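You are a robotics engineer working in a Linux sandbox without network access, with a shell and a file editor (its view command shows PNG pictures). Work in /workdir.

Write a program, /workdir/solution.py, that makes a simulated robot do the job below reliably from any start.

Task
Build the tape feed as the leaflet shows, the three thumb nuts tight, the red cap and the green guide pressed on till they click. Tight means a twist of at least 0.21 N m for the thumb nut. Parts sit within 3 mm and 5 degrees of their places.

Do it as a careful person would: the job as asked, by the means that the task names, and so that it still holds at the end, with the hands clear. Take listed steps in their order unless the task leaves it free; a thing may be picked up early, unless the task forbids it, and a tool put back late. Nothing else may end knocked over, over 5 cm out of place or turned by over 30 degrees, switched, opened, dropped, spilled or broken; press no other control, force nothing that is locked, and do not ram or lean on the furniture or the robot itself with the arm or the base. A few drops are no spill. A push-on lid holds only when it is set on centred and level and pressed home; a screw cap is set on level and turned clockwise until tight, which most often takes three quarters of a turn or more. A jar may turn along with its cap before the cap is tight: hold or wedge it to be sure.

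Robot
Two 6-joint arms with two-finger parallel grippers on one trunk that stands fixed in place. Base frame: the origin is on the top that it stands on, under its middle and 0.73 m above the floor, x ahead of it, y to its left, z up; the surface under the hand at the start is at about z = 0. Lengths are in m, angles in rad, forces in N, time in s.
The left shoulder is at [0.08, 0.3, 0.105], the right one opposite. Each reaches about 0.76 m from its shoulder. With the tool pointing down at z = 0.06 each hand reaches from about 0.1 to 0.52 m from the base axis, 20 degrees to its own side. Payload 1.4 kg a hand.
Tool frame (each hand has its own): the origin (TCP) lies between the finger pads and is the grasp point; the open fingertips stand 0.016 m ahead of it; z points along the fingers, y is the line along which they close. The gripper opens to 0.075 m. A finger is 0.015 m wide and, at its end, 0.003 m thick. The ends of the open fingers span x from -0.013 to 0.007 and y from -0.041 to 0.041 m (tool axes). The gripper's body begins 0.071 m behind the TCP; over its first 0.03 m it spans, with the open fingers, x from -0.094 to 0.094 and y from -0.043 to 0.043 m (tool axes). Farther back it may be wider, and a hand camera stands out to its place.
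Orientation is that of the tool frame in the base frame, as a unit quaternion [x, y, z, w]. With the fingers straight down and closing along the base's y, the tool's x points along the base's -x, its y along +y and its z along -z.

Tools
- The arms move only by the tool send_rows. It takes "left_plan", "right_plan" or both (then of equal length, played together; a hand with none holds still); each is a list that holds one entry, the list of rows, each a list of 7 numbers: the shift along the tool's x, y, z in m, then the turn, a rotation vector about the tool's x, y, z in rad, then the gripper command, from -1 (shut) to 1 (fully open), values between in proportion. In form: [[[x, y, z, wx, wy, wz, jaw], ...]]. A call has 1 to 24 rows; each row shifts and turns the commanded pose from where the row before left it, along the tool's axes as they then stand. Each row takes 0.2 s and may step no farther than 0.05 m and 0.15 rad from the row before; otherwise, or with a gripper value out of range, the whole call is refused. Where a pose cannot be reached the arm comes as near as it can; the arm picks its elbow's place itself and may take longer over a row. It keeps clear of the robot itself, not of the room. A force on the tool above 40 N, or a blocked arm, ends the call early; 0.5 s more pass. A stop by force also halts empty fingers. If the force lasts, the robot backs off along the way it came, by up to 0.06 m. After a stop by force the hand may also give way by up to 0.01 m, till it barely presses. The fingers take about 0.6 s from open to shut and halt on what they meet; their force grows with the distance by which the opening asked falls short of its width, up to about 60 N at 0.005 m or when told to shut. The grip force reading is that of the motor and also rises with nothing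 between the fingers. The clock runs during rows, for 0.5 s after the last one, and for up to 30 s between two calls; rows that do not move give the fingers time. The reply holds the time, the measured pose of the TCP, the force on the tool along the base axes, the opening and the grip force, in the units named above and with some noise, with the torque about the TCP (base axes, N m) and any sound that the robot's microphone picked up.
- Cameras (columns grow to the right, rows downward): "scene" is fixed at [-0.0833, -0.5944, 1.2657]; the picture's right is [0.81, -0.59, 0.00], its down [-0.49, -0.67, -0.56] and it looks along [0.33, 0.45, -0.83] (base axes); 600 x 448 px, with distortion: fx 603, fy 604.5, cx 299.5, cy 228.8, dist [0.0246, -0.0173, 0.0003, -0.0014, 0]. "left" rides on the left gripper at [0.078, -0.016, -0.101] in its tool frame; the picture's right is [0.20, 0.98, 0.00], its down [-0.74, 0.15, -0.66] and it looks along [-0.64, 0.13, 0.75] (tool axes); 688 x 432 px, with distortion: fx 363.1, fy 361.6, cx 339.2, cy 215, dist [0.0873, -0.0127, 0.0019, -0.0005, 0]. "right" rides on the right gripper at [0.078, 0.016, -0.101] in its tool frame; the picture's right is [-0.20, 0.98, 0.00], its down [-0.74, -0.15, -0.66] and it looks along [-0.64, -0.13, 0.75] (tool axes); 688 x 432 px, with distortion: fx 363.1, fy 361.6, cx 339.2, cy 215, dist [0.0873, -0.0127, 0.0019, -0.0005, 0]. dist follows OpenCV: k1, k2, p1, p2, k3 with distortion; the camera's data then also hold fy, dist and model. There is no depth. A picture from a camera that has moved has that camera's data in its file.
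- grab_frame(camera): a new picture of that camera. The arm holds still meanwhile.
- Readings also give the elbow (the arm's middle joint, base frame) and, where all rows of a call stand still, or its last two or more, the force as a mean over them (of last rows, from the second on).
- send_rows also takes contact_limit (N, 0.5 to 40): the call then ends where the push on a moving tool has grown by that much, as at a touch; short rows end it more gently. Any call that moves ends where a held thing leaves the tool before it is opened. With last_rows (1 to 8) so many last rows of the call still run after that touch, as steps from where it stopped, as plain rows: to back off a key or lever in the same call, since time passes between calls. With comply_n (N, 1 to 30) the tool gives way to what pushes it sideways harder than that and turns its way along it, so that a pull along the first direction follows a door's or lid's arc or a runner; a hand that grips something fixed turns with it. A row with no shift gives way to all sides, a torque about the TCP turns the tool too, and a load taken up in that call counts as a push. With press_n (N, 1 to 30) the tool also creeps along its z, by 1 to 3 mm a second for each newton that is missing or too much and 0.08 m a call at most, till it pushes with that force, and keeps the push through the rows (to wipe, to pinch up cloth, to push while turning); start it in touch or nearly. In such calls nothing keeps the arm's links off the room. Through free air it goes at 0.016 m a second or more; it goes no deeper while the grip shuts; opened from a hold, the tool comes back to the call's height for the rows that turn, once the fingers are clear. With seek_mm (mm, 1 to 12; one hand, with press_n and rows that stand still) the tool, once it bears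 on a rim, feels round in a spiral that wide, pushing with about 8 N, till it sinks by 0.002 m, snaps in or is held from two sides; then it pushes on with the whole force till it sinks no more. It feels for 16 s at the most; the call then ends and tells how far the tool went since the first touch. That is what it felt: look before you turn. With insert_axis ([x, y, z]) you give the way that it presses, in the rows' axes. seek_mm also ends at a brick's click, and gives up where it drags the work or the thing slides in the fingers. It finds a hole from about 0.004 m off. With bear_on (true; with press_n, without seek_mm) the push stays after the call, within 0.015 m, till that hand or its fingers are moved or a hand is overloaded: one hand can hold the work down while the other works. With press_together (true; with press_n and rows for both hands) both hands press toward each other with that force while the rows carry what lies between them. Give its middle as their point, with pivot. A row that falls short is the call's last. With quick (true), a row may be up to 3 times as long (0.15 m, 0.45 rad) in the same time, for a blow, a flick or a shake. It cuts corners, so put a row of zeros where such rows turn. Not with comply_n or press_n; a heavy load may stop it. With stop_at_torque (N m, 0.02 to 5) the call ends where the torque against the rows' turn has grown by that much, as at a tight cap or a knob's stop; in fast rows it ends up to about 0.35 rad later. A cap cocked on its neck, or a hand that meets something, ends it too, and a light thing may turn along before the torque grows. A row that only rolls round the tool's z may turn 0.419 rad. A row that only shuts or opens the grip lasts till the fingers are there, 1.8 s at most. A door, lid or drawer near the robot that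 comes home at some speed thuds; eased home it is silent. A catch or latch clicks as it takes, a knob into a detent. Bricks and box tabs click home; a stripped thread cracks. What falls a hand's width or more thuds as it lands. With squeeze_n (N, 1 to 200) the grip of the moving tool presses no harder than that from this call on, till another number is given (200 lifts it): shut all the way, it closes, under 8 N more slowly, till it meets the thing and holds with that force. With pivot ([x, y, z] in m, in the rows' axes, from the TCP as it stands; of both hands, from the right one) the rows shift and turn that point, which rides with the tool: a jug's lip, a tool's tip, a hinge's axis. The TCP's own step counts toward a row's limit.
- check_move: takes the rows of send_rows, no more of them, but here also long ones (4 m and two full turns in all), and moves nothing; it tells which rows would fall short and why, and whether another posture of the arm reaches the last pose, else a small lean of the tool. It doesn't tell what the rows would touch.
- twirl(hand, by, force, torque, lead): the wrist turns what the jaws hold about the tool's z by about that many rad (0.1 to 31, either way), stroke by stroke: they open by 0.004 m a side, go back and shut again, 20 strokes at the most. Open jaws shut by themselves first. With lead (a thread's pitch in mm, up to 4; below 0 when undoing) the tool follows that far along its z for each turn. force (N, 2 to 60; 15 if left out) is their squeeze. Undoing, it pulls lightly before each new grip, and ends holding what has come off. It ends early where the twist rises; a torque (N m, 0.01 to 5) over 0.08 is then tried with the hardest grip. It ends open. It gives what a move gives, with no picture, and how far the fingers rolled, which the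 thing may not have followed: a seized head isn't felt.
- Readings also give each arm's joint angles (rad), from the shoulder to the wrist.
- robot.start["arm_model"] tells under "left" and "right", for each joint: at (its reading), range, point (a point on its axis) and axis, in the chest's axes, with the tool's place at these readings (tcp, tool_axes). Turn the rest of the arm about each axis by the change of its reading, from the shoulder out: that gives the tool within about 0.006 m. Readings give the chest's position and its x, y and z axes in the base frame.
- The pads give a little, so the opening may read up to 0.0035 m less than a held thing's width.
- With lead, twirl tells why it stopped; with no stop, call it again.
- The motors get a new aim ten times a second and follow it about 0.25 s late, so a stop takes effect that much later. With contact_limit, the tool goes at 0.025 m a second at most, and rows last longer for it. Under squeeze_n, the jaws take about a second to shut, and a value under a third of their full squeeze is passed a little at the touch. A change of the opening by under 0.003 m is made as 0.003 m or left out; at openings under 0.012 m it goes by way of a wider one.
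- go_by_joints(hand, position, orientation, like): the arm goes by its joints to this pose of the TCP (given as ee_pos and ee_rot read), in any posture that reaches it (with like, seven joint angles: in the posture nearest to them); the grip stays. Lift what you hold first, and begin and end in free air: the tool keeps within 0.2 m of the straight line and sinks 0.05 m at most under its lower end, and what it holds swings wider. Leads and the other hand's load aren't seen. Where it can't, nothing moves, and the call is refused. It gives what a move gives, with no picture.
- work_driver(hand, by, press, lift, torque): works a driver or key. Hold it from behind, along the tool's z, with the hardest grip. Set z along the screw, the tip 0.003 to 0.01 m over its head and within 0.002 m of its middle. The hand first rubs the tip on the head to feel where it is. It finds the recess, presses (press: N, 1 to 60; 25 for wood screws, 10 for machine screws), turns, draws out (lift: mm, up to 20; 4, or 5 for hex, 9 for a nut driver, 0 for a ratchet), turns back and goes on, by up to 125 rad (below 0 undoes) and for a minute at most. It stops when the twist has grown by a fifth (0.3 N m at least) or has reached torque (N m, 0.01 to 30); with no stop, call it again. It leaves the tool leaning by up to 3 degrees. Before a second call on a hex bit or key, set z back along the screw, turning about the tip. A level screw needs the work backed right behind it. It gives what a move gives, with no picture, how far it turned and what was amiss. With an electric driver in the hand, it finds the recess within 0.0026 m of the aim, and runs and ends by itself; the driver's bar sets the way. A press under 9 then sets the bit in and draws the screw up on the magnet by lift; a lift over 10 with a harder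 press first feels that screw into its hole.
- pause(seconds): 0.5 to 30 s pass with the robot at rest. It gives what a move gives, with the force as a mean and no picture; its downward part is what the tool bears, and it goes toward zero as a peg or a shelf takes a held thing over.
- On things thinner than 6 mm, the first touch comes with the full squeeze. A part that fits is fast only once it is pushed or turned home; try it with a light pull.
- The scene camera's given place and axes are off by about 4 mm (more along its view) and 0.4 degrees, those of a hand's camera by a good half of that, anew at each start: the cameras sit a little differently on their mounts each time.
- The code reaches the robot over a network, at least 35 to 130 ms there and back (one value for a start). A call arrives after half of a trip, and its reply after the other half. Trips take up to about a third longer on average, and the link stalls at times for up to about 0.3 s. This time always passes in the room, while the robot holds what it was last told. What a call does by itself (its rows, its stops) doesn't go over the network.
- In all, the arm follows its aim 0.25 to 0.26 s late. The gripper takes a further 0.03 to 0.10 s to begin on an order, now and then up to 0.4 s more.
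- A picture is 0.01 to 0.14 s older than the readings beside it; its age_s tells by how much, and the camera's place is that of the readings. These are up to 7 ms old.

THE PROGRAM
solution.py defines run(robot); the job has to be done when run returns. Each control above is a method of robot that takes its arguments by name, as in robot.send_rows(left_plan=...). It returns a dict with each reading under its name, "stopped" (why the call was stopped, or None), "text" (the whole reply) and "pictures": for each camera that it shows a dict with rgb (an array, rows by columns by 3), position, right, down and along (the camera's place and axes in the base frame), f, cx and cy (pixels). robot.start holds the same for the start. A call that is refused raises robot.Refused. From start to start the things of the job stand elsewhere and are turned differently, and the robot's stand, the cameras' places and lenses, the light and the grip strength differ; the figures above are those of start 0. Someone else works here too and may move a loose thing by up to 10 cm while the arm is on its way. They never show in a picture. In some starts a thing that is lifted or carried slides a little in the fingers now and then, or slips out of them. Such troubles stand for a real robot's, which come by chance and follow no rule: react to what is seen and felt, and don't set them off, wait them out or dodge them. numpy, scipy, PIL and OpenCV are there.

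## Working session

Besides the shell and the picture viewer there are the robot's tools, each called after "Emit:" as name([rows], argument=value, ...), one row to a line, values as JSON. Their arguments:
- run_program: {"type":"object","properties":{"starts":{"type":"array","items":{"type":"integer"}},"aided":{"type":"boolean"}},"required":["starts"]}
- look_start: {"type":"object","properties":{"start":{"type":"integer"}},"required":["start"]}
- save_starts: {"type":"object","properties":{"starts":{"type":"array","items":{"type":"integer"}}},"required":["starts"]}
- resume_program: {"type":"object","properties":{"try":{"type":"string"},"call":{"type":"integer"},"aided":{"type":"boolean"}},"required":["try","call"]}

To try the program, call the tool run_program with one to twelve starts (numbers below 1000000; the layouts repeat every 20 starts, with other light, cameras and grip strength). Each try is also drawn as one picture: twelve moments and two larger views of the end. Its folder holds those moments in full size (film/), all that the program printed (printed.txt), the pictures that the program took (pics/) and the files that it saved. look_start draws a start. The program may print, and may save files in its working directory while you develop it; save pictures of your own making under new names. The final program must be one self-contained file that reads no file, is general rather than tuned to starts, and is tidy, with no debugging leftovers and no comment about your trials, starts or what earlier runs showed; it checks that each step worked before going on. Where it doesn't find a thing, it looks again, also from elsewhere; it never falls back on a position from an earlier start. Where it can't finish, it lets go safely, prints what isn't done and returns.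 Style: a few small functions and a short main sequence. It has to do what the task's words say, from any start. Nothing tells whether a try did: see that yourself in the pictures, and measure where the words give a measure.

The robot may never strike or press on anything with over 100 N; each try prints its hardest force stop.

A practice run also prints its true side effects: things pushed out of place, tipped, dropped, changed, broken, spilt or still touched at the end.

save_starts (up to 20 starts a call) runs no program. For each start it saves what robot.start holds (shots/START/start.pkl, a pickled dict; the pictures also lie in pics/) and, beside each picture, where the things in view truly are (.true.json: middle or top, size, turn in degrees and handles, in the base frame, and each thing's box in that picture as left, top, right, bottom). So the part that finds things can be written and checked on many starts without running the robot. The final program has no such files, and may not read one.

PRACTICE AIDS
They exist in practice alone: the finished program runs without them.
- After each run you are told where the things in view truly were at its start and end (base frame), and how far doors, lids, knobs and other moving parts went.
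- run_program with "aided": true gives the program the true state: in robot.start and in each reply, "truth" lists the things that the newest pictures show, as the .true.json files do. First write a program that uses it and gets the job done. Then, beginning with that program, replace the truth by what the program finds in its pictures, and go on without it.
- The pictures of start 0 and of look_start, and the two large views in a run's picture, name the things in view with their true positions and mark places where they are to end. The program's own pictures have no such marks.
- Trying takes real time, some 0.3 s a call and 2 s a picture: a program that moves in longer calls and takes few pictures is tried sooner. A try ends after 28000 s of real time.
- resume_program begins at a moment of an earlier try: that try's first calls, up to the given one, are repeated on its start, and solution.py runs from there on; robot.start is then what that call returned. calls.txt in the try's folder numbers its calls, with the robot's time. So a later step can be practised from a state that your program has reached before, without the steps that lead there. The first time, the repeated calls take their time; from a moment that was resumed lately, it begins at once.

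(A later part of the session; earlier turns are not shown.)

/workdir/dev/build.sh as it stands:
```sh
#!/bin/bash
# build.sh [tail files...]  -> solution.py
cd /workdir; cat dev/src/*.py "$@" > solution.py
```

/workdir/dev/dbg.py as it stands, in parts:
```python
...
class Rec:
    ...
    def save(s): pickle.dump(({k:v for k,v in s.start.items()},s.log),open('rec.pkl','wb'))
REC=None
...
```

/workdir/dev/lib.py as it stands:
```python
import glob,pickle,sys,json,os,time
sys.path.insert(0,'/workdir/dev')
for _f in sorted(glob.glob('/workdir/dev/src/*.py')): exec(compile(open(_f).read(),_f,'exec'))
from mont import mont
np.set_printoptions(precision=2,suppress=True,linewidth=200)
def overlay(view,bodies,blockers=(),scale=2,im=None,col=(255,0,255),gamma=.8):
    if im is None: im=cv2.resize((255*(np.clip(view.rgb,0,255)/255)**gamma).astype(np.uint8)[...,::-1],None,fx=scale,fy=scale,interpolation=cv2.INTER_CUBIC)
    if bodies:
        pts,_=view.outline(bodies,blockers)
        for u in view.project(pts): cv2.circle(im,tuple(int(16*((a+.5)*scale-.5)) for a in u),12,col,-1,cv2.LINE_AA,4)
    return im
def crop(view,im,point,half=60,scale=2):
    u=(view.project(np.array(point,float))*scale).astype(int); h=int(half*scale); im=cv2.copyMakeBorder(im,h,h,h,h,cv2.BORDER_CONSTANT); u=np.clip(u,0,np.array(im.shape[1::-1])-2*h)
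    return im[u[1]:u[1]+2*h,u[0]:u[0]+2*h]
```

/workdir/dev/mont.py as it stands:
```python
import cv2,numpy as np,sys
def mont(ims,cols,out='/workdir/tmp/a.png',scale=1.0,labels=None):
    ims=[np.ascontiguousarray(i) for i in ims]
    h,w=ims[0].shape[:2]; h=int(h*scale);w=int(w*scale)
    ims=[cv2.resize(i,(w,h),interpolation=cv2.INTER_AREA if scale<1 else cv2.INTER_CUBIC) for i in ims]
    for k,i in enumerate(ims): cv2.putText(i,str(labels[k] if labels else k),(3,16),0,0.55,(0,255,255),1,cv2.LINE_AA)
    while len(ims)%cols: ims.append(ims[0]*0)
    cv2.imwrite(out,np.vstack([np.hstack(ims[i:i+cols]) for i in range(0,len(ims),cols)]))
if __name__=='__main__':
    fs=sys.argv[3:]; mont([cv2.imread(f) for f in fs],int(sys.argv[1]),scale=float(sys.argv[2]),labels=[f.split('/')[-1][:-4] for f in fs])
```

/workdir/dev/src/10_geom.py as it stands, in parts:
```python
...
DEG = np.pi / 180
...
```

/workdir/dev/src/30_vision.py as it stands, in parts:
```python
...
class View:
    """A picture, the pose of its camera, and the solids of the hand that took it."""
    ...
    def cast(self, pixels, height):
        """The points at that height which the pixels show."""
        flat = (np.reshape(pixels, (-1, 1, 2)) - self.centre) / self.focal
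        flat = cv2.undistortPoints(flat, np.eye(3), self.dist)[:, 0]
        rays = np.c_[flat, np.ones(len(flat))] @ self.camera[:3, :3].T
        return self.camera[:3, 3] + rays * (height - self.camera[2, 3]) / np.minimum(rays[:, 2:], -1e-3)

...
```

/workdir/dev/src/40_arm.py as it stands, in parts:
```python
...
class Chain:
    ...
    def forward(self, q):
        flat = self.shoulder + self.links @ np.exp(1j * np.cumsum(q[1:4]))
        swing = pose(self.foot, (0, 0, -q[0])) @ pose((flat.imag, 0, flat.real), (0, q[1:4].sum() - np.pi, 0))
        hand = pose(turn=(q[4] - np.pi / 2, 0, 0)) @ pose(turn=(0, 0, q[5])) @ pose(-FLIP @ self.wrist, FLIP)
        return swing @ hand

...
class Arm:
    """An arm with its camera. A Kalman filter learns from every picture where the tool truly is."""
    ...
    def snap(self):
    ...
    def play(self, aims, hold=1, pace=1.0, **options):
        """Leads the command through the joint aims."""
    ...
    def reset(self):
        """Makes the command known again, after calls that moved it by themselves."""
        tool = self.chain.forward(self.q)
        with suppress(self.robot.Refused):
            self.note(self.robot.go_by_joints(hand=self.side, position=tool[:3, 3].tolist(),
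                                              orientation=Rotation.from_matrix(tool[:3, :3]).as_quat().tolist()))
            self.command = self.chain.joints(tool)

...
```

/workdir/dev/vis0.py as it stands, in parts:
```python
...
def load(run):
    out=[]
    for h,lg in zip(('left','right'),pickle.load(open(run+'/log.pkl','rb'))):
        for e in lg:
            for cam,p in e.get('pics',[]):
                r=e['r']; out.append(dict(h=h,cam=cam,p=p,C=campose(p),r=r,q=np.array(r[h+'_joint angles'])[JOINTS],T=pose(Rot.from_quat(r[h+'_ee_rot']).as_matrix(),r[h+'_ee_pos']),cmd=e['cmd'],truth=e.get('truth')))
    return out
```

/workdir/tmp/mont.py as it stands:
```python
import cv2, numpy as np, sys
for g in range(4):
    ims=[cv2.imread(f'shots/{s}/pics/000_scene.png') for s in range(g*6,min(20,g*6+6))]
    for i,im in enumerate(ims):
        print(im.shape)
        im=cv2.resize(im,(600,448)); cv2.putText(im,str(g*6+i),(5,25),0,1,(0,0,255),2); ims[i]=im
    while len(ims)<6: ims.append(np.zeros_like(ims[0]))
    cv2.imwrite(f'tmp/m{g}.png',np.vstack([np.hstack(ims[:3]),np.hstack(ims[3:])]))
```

View /workdir/tmp/a.png

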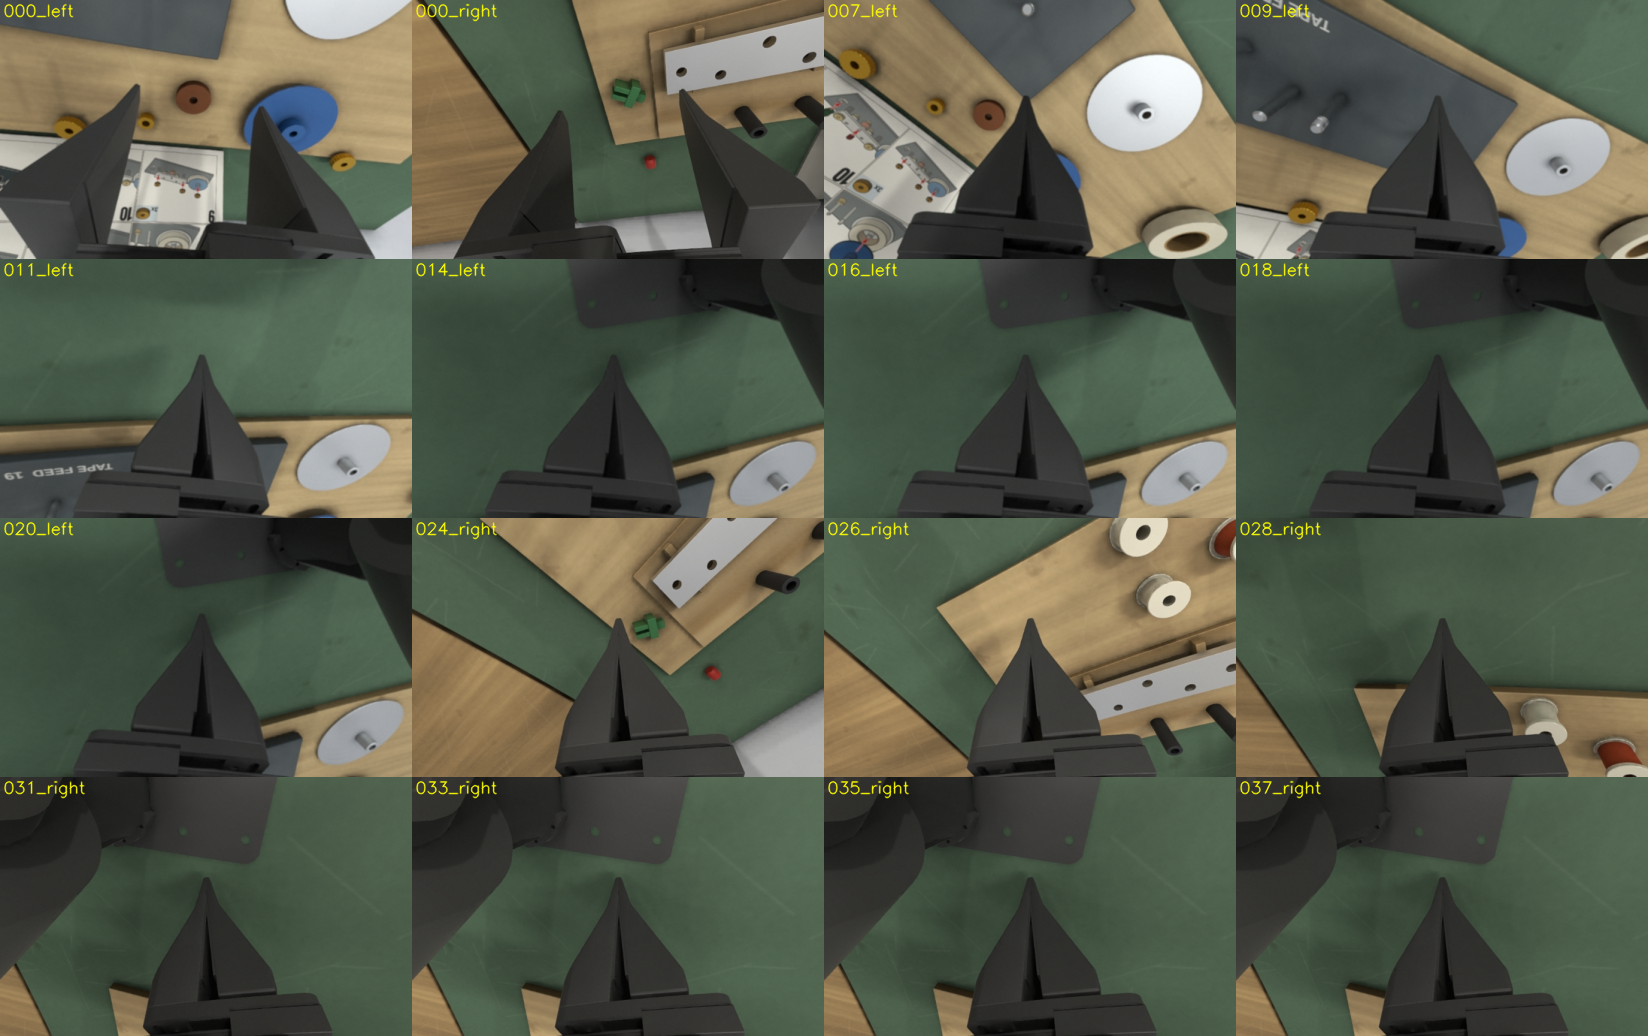

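```bash
cd /workdir; cat > dev/t2.py <<'E'
from lib import *
class Fake: pass
rb=Fake(); rb.start=pickle.load(open('../shots/0/start.pkl','rb'))
arm=Arm(rb,'left'); C=arm.chain
print(arm.q, Arm(rb,'right').chain.limits.T)
for q in ([0,.1,1.35,1.4,1.0,-1.5],[0,.1,1.35,1.4,2.15,-1.5],[0,.1,1.35,1.4,1.0,1.5],[0,0.05,1.4,1.4,2.15,1.5],[0,0.0,1.5,1.4,2.15,1.5],[0,0.2,1.25,1.42,2.15,1.5],[0,0.2,1.25,1.42,1,1.5]):
    T=C.forward(np.array(q,float)); c=T@arm.mount; v=View(rb.start['pictures']['left']); v.camera=c
    print(q,T[:3,3]*1000,'cam',c[:3,3]*1000,c[:3,2],'\n   ',v.cast(np.array([[20,10],[668,10],[20,340],[668,340],[344,10],[344,150.]]),.01)[:,:2].round(2).tolist())
E
cd dev; python3 t2.py
```

```text
[0.01 0.44 1.32 1.4  1.56 0.01] [[-2.58 -1.54  0.03 -1.54  0.03 -2.06]
 [ 3.02  2.06  3.05  1.54  3.11  2.06]]
[0, 0.1, 1.35, 1.4, 1.0, -1.5] [407.51 246.94 228.38] cam [374.81 368.6  263.88] [ 0.26 -0.94 -0.23] 
    [[0.23, 0.07], [0.82, 0.12], [-4.6, -10.33], [267.8, -209.15], [0.48, 0.1], [0.55, -0.2]]
[0, 0.1, 1.35, 1.4, 2.15, -1.5] [393.57 427.69 274.82] cam [336.32 437.77 392.1 ] [ 0.45 -0.12 -0.88] 
    [[0.24, 0.5], [1.0, 0.79], [0.26, 0.24], [1.38, 0.24], [0.48, 0.6], [0.52, 0.46]]
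[0, 0.1, 1.35, 1.4, 1.0, 1.5] [393.99 173.08 273.84] cam [366.01 160.07 401.04] [ 0.2   0.14 -0.97] 
    [[0.86, 0.03], [0.19, 0.01], [0.86, 0.45], [0.13, 0.29], [0.47, 0.01], [0.45, 0.15]]
[0, 0.05, 1.4, 1.4, 2.15, 1.5] [394.33 354.23 229.83] cam [391.85 230.37 272.08] [-0.01  0.96 -0.29] 
    [[0.92, 0.74], [0.25, 0.41], [168.08, 298.25], [-0.4, 1.04], [0.45, 0.5], [0.42, 0.76]]
[0, 0.0, 1.5, 1.4, 2.15, 1.5] [373.81 354.23 215.28] cam [373.45 230.37 257.6 ] [-0.02  0.96 -0.29] 
    [[0.82, 0.67], [0.22, 0.4], [162.23, 281.79], [-0.52, 1.14], [0.42, 0.48], [0.39, 0.72]]
[0, 0.2, 1.25, 1.42, 2.15, 1.5] [429.02 354.23 223.63] cam [427.38 230.37 265.93] [-0.01  0.96 -0.29] 
    [[0.92, 0.71], [0.28, 0.41], [165.65, 291.26], [-0.4, 1.08], [0.48, 0.49], [0.45, 0.74]]
[0, 0.2, 1.25, 1.42, 1, 1.5] [416.41 173.08 268.89] cam [390.99 160.07 396.63] [ 0.18  0.14 -0.97] 
    [[0.86, 0.03], [0.21, 0.01], [0.86, 0.44], [0.15, 0.29], [0.48, 0.01], [0.46, 0.15]]
```

```bash
cd /workdir; sed -i 's/^for q in (.*$/for q in ([0,.15,1.55,1.3,1.02,1.45],[0,.25,1.5,1.3,1.02,1.45],[0,.25,1.5,1.35,1.1,1.4],[0,.2,1.55,1.35,1.1,1.4]):/' dev/t2.py; cd dev; python3 t2.py
```

```text
[0.01 0.44 1.32 1.4  1.56 0.01] [[-2.58 -1.54  0.03 -1.54  0.03 -2.06]
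 [ 3.02  2.06  3.05  1.54  3.11  2.06]]
[0, 0.15, 1.55, 1.3, 1.02, 1.45] [392.06 175.6  202.46] cam [379.39 159.67 331.76] [ 0.08  0.16 -0.98] 
    [[0.69, 0.06], [0.18, 0.04], [0.71, 0.36], [0.13, 0.29], [0.42, 0.04], [0.41, 0.15]]
[0, 0.25, 1.5, 1.3, 1.02, 1.45] [409.4  175.6  183.79] cam [403.21 159.67 313.56] [ 0.03  0.16 -0.99] 
    [[0.67, 0.07], [0.19, 0.04], [0.68, 0.34], [0.14, 0.29], [0.42, 0.05], [0.41, 0.16]]
[0, 0.25, 1.5, 1.35, 1.1, 1.4] [397.99 185.79 173.63] cam [394.28 159.37 301.77] [ 0.02  0.24 -0.97] 
    [[0.63, 0.09], [0.18, 0.08], [0.67, 0.35], [0.12, 0.33], [0.4, 0.08], [0.4, 0.18]]
[0, 0.2, 1.55, 1.35, 1.1, 1.4] [385.12 185.79 176.58] cam [381.42 159.37 304.72] [ 0.02  0.24 -0.97] 
    [[0.62, 0.09], [0.17, 0.08], [0.66, 0.36], [0.11, 0.33], [0.39, 0.08], [0.38, 0.18]]
```

```bash
cd /workdir; python3 dev/mont.py 5 0.55 $(for i in $(seq 0 19); do echo shots/$i/pics/000_scene.png; done)
```

```text
(no output)
```

View /workdir/tmp/a.png

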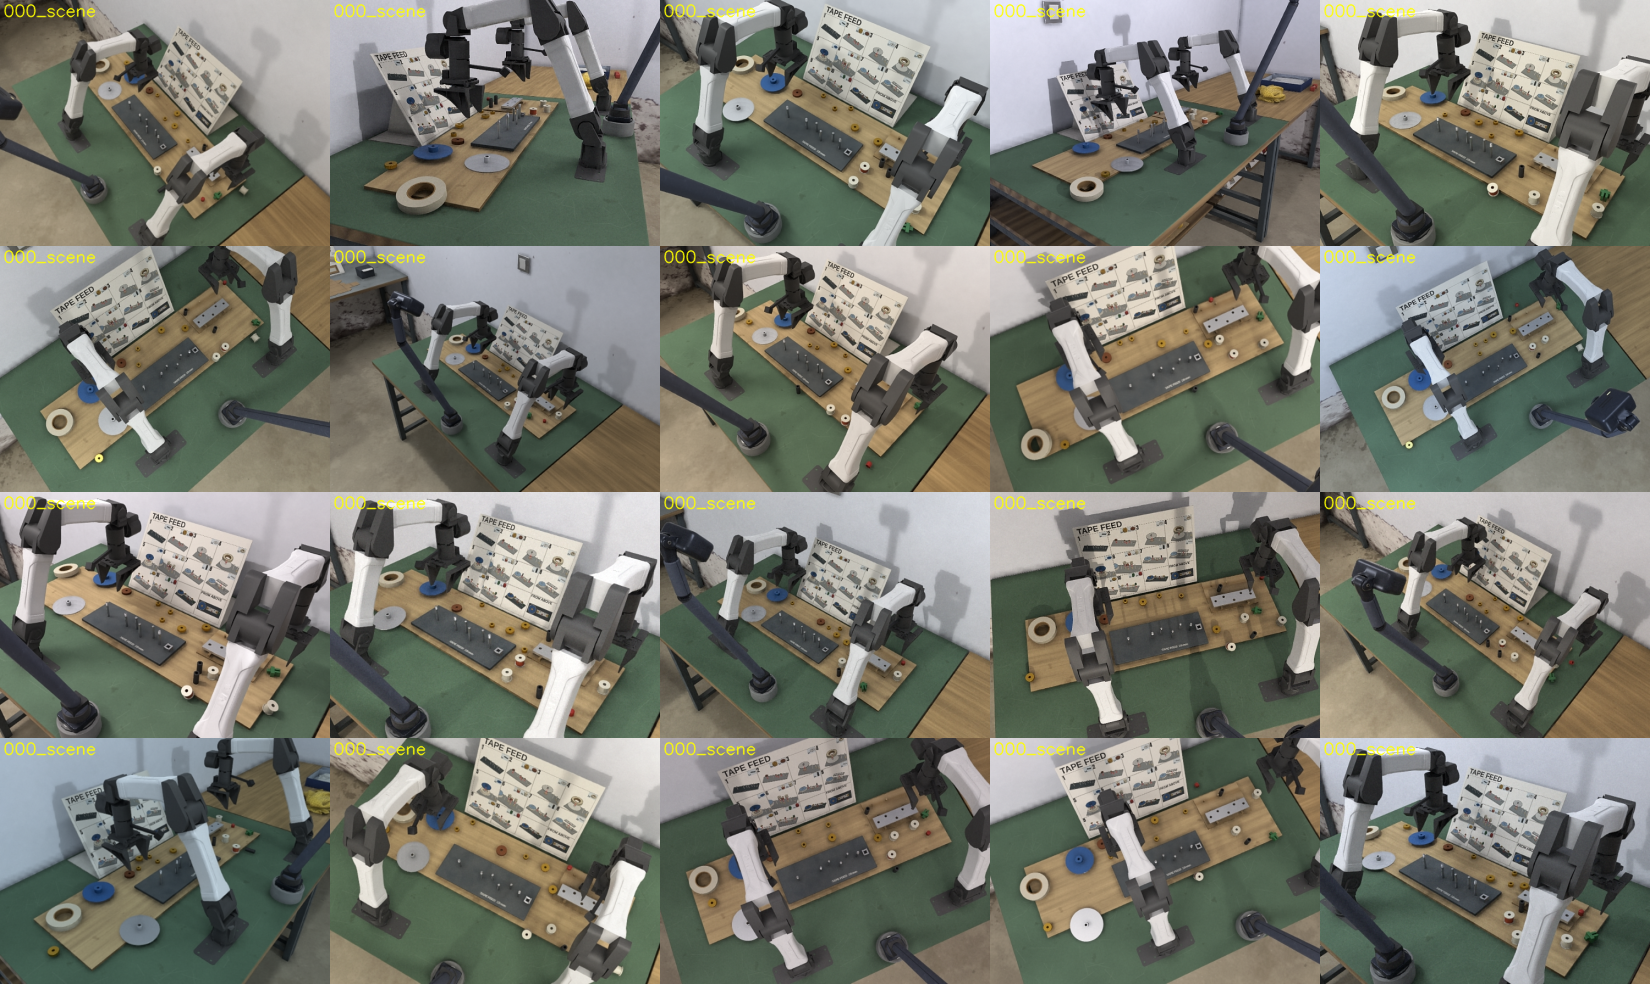

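```bash
cd /workdir; cat > dev/x3.py <<'E'

def run(robot):
    global REC; REC=robot=Rec(robot)
    arms=[Arm(robot,'left'),Arm(robot,'right')]
    def Q(s,az): return np.array([-s*az*DEG,.12,1.62,1.3,np.pi/2-.5*s,1.42*s])
    for arm,s in zip(arms,(1,-1)):
        arm.reset(); arm.jaw=0
        arm.play([Q(s,30),Q(s,85+15*s)])
    for arm,s in zip(arms,(1,-1)):
        for az in np.linspace(85+15*s,-35,7):
            arm.play([Q(s,az)],hold=2); arm.snap()
        arm.play([Q(s,60)])
    robot.save()
E
dev/build.sh dev/dbg.py dev/x3.py; python3 - <<'E'
import cv2,numpy as np
a=cv2.imread('/workdir/shots/1/pics/000_scene.png')[20:260,130:450]; b=cv2.imread('/workdir/shots/15/pics/000_scene.png')[20:260,140:460]
cv2.imwrite('/workdir/tmp/b.png',cv2.resize((255*(np.hstack([a,b])/255)**.6).astype(np.uint8),None,fx=2.4,fy=2.4,interpolation=cv2.INTER_CUBIC))
E
```

```text
(no output)
```

Emit:
run_program(starts=[21], aided=true)

```text
start 21: the program ran to its end; ended at 46 s after 35 calls; force stops 0; side effects: none; picture: runs/010_start21/film.png
truly, at the start (base frame, m): brake ring middle [0.448, 0.3, 0.014], turned 87.0 degrees; reel platter middle [0.313, 0.409, 0.019], turned -166.0 degrees; small tape reel middle [0.375, 0.619, 0.018], turned 55.0 degrees; reel cover middle [0.465, 0.415, 0.024], turned -90.0 degrees; brass spacer middle [0.51, -0.04, 0.014], turned 155.0 degrees; guide roller middle [0.3, -0.223, 0.022], turned -7.0 degrees; brass spacer middle [0.487, 0.25, 0.014], turned -27.0 degrees; rubber roller middle [0.31, -0.082, 0.022], turned -19.0 degrees; brass spacer middle [0.462, -0.04, 0.014], turned 122.0 degrees; guide roller middle [0.269, -0.146, 0.022], turned 19.0 degrees; pillar sleeve middle [0.495, -0.11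, 0.034], turned -90.0 degrees; pillar sleeve middle [0.495, -0.17, 0.034], turned -90.0 degrees; roller bridge middle [0.42, -0.17, 0.029], turned -90.0 degrees; thumb nut middle [0.465, 0.03, 0.016], turned -90.0 degrees; thumb nut middle [0.506, 0.168, 0.016], turned -9.0 degrees; thumb nut middle [0.523, 0.52, 0.016], turned -159.0 degrees
truly, at the end (base frame, m): brake ring middle [0.448, 0.3, 0.014], turned 87.0 degrees; reel platter middle [0.313, 0.409, 0.019], turned -166.0 degrees; small tape reel middle [0.375, 0.619, 0.018], turned 55.0 degrees; reel cover middle [0.465, 0.415, 0.024], turned -90.0 degrees; brass spacer middle [0.51, -0.04, 0.014], turned 155.0 degrees; guide roller middle [0.3, -0.223, 0.022], turned -7.0 degrees; brass spacer middle [0.487, 0.25, 0.014], turned -27.0 degrees; rubber roller middle [0.31, -0.082, 0.022], turned -19.0 degrees; brass spacer middle [0.462, -0.04, 0.014], turned 122.0 degrees; guide roller middle [0.269, -0.146, 0.022], turned 19.0 degrees; pillar sleeve middle [0.495, -0.11, 0.034], turned -90.0 degrees; pillar sleeve middle [0.495, -0.17, 0.034], turned -90.0 degrees; roller bridge middle [0.42, -0.17, 0.029], turned -90.0 degrees; thumb nut middle [0.465, 0.03, 0.016], turned -90.0 degrees; thumb nut middle [0.506, 0.168, 0.016], turned -9.0 degrees; thumb nut middle [0.523, 0.52, 0.016], turned -159.0 degrees
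```

```bash
cd /workdir; R=$(ls -d runs/* | tail -1); python3 dev/mont.py 4 0.6 $(ls $R/pics/*_left.png $R/pics/*_right.png)
```

```text
(no output)
```

View /workdir/tmp/a.png

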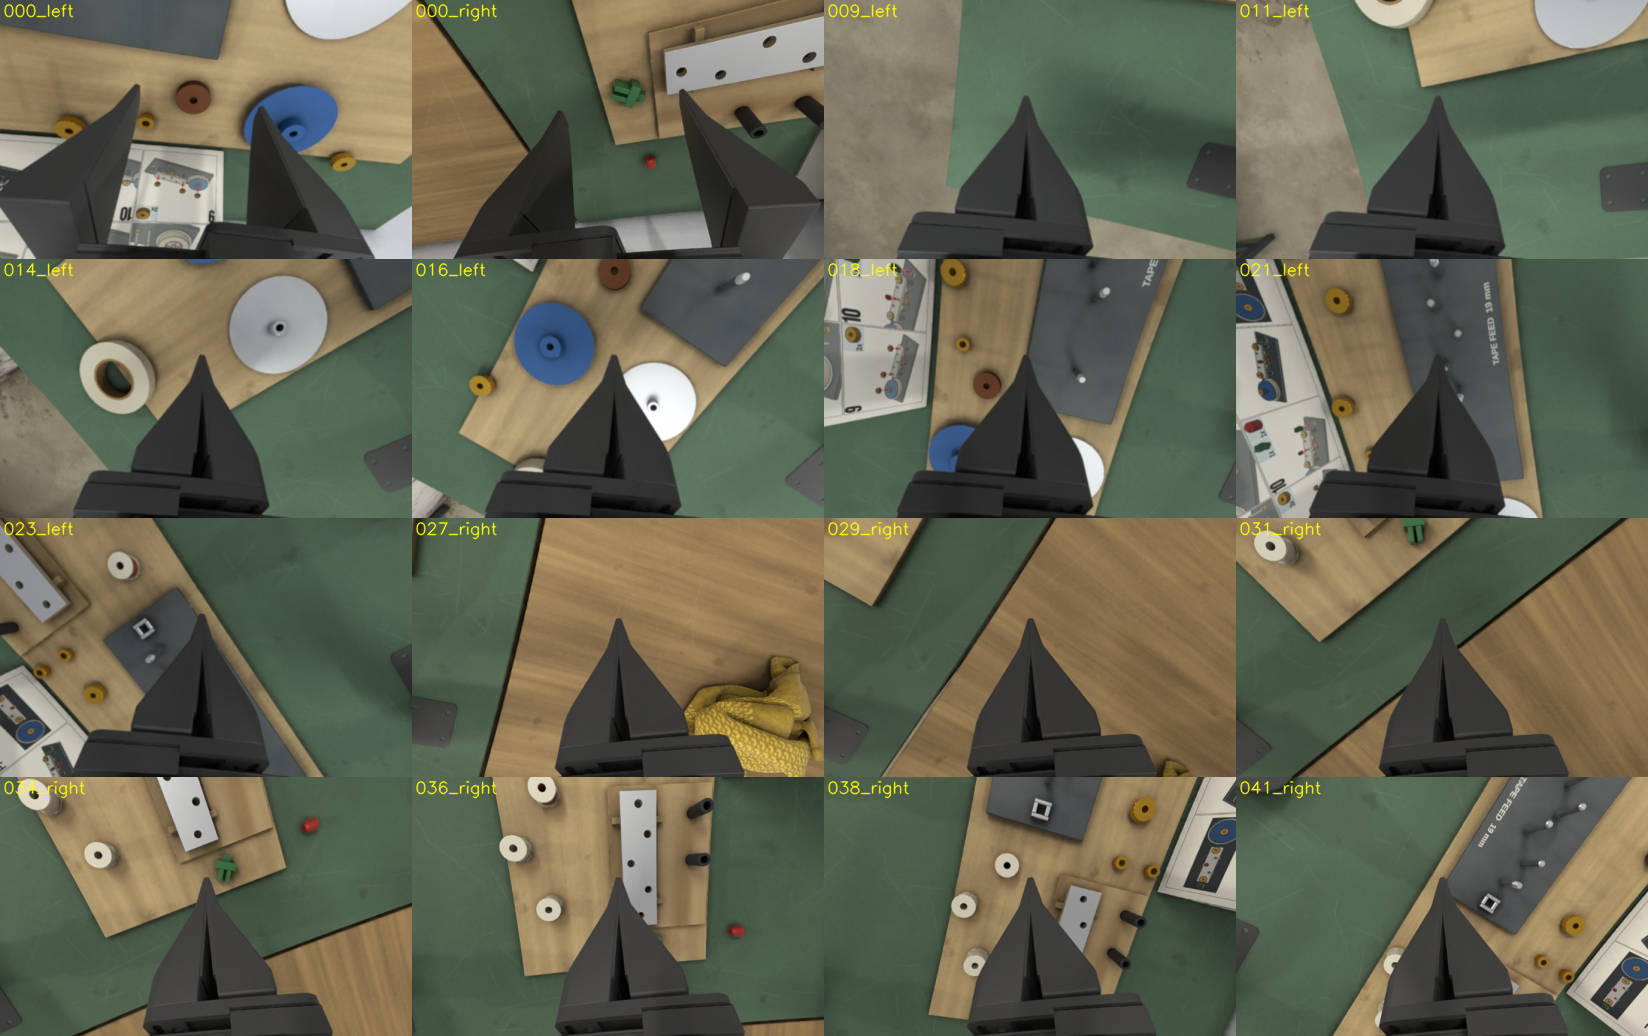

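View /workdir/tmp/b.png

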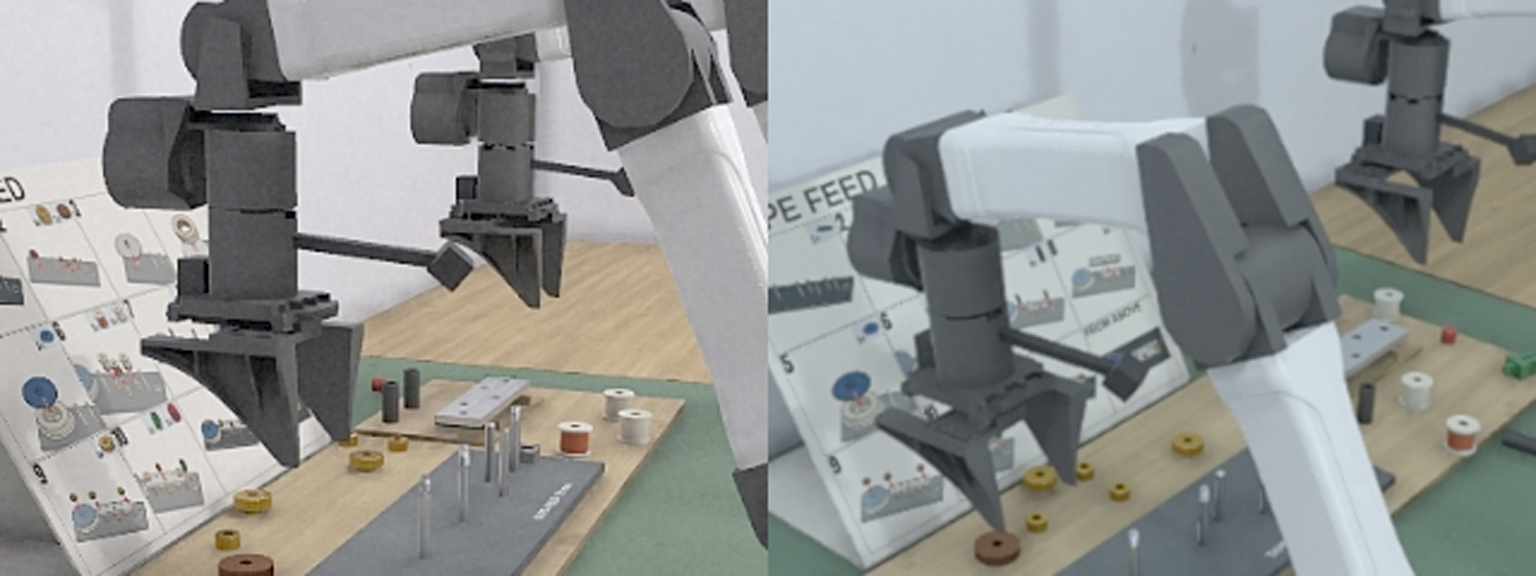

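```bash
cd /workdir; sed -i 's/np.linspace(85+15\*s,-35,7)/np.linspace(72,-34,6)/; s/arm.play(\[Q(s,30),Q(s,85+15\*s)\])/arm.play([Q(s,30),Q(s,72)])/' dev/x3.py; dev/build.sh dev/dbg.py dev/x3.py
```

```text
(no output)
```

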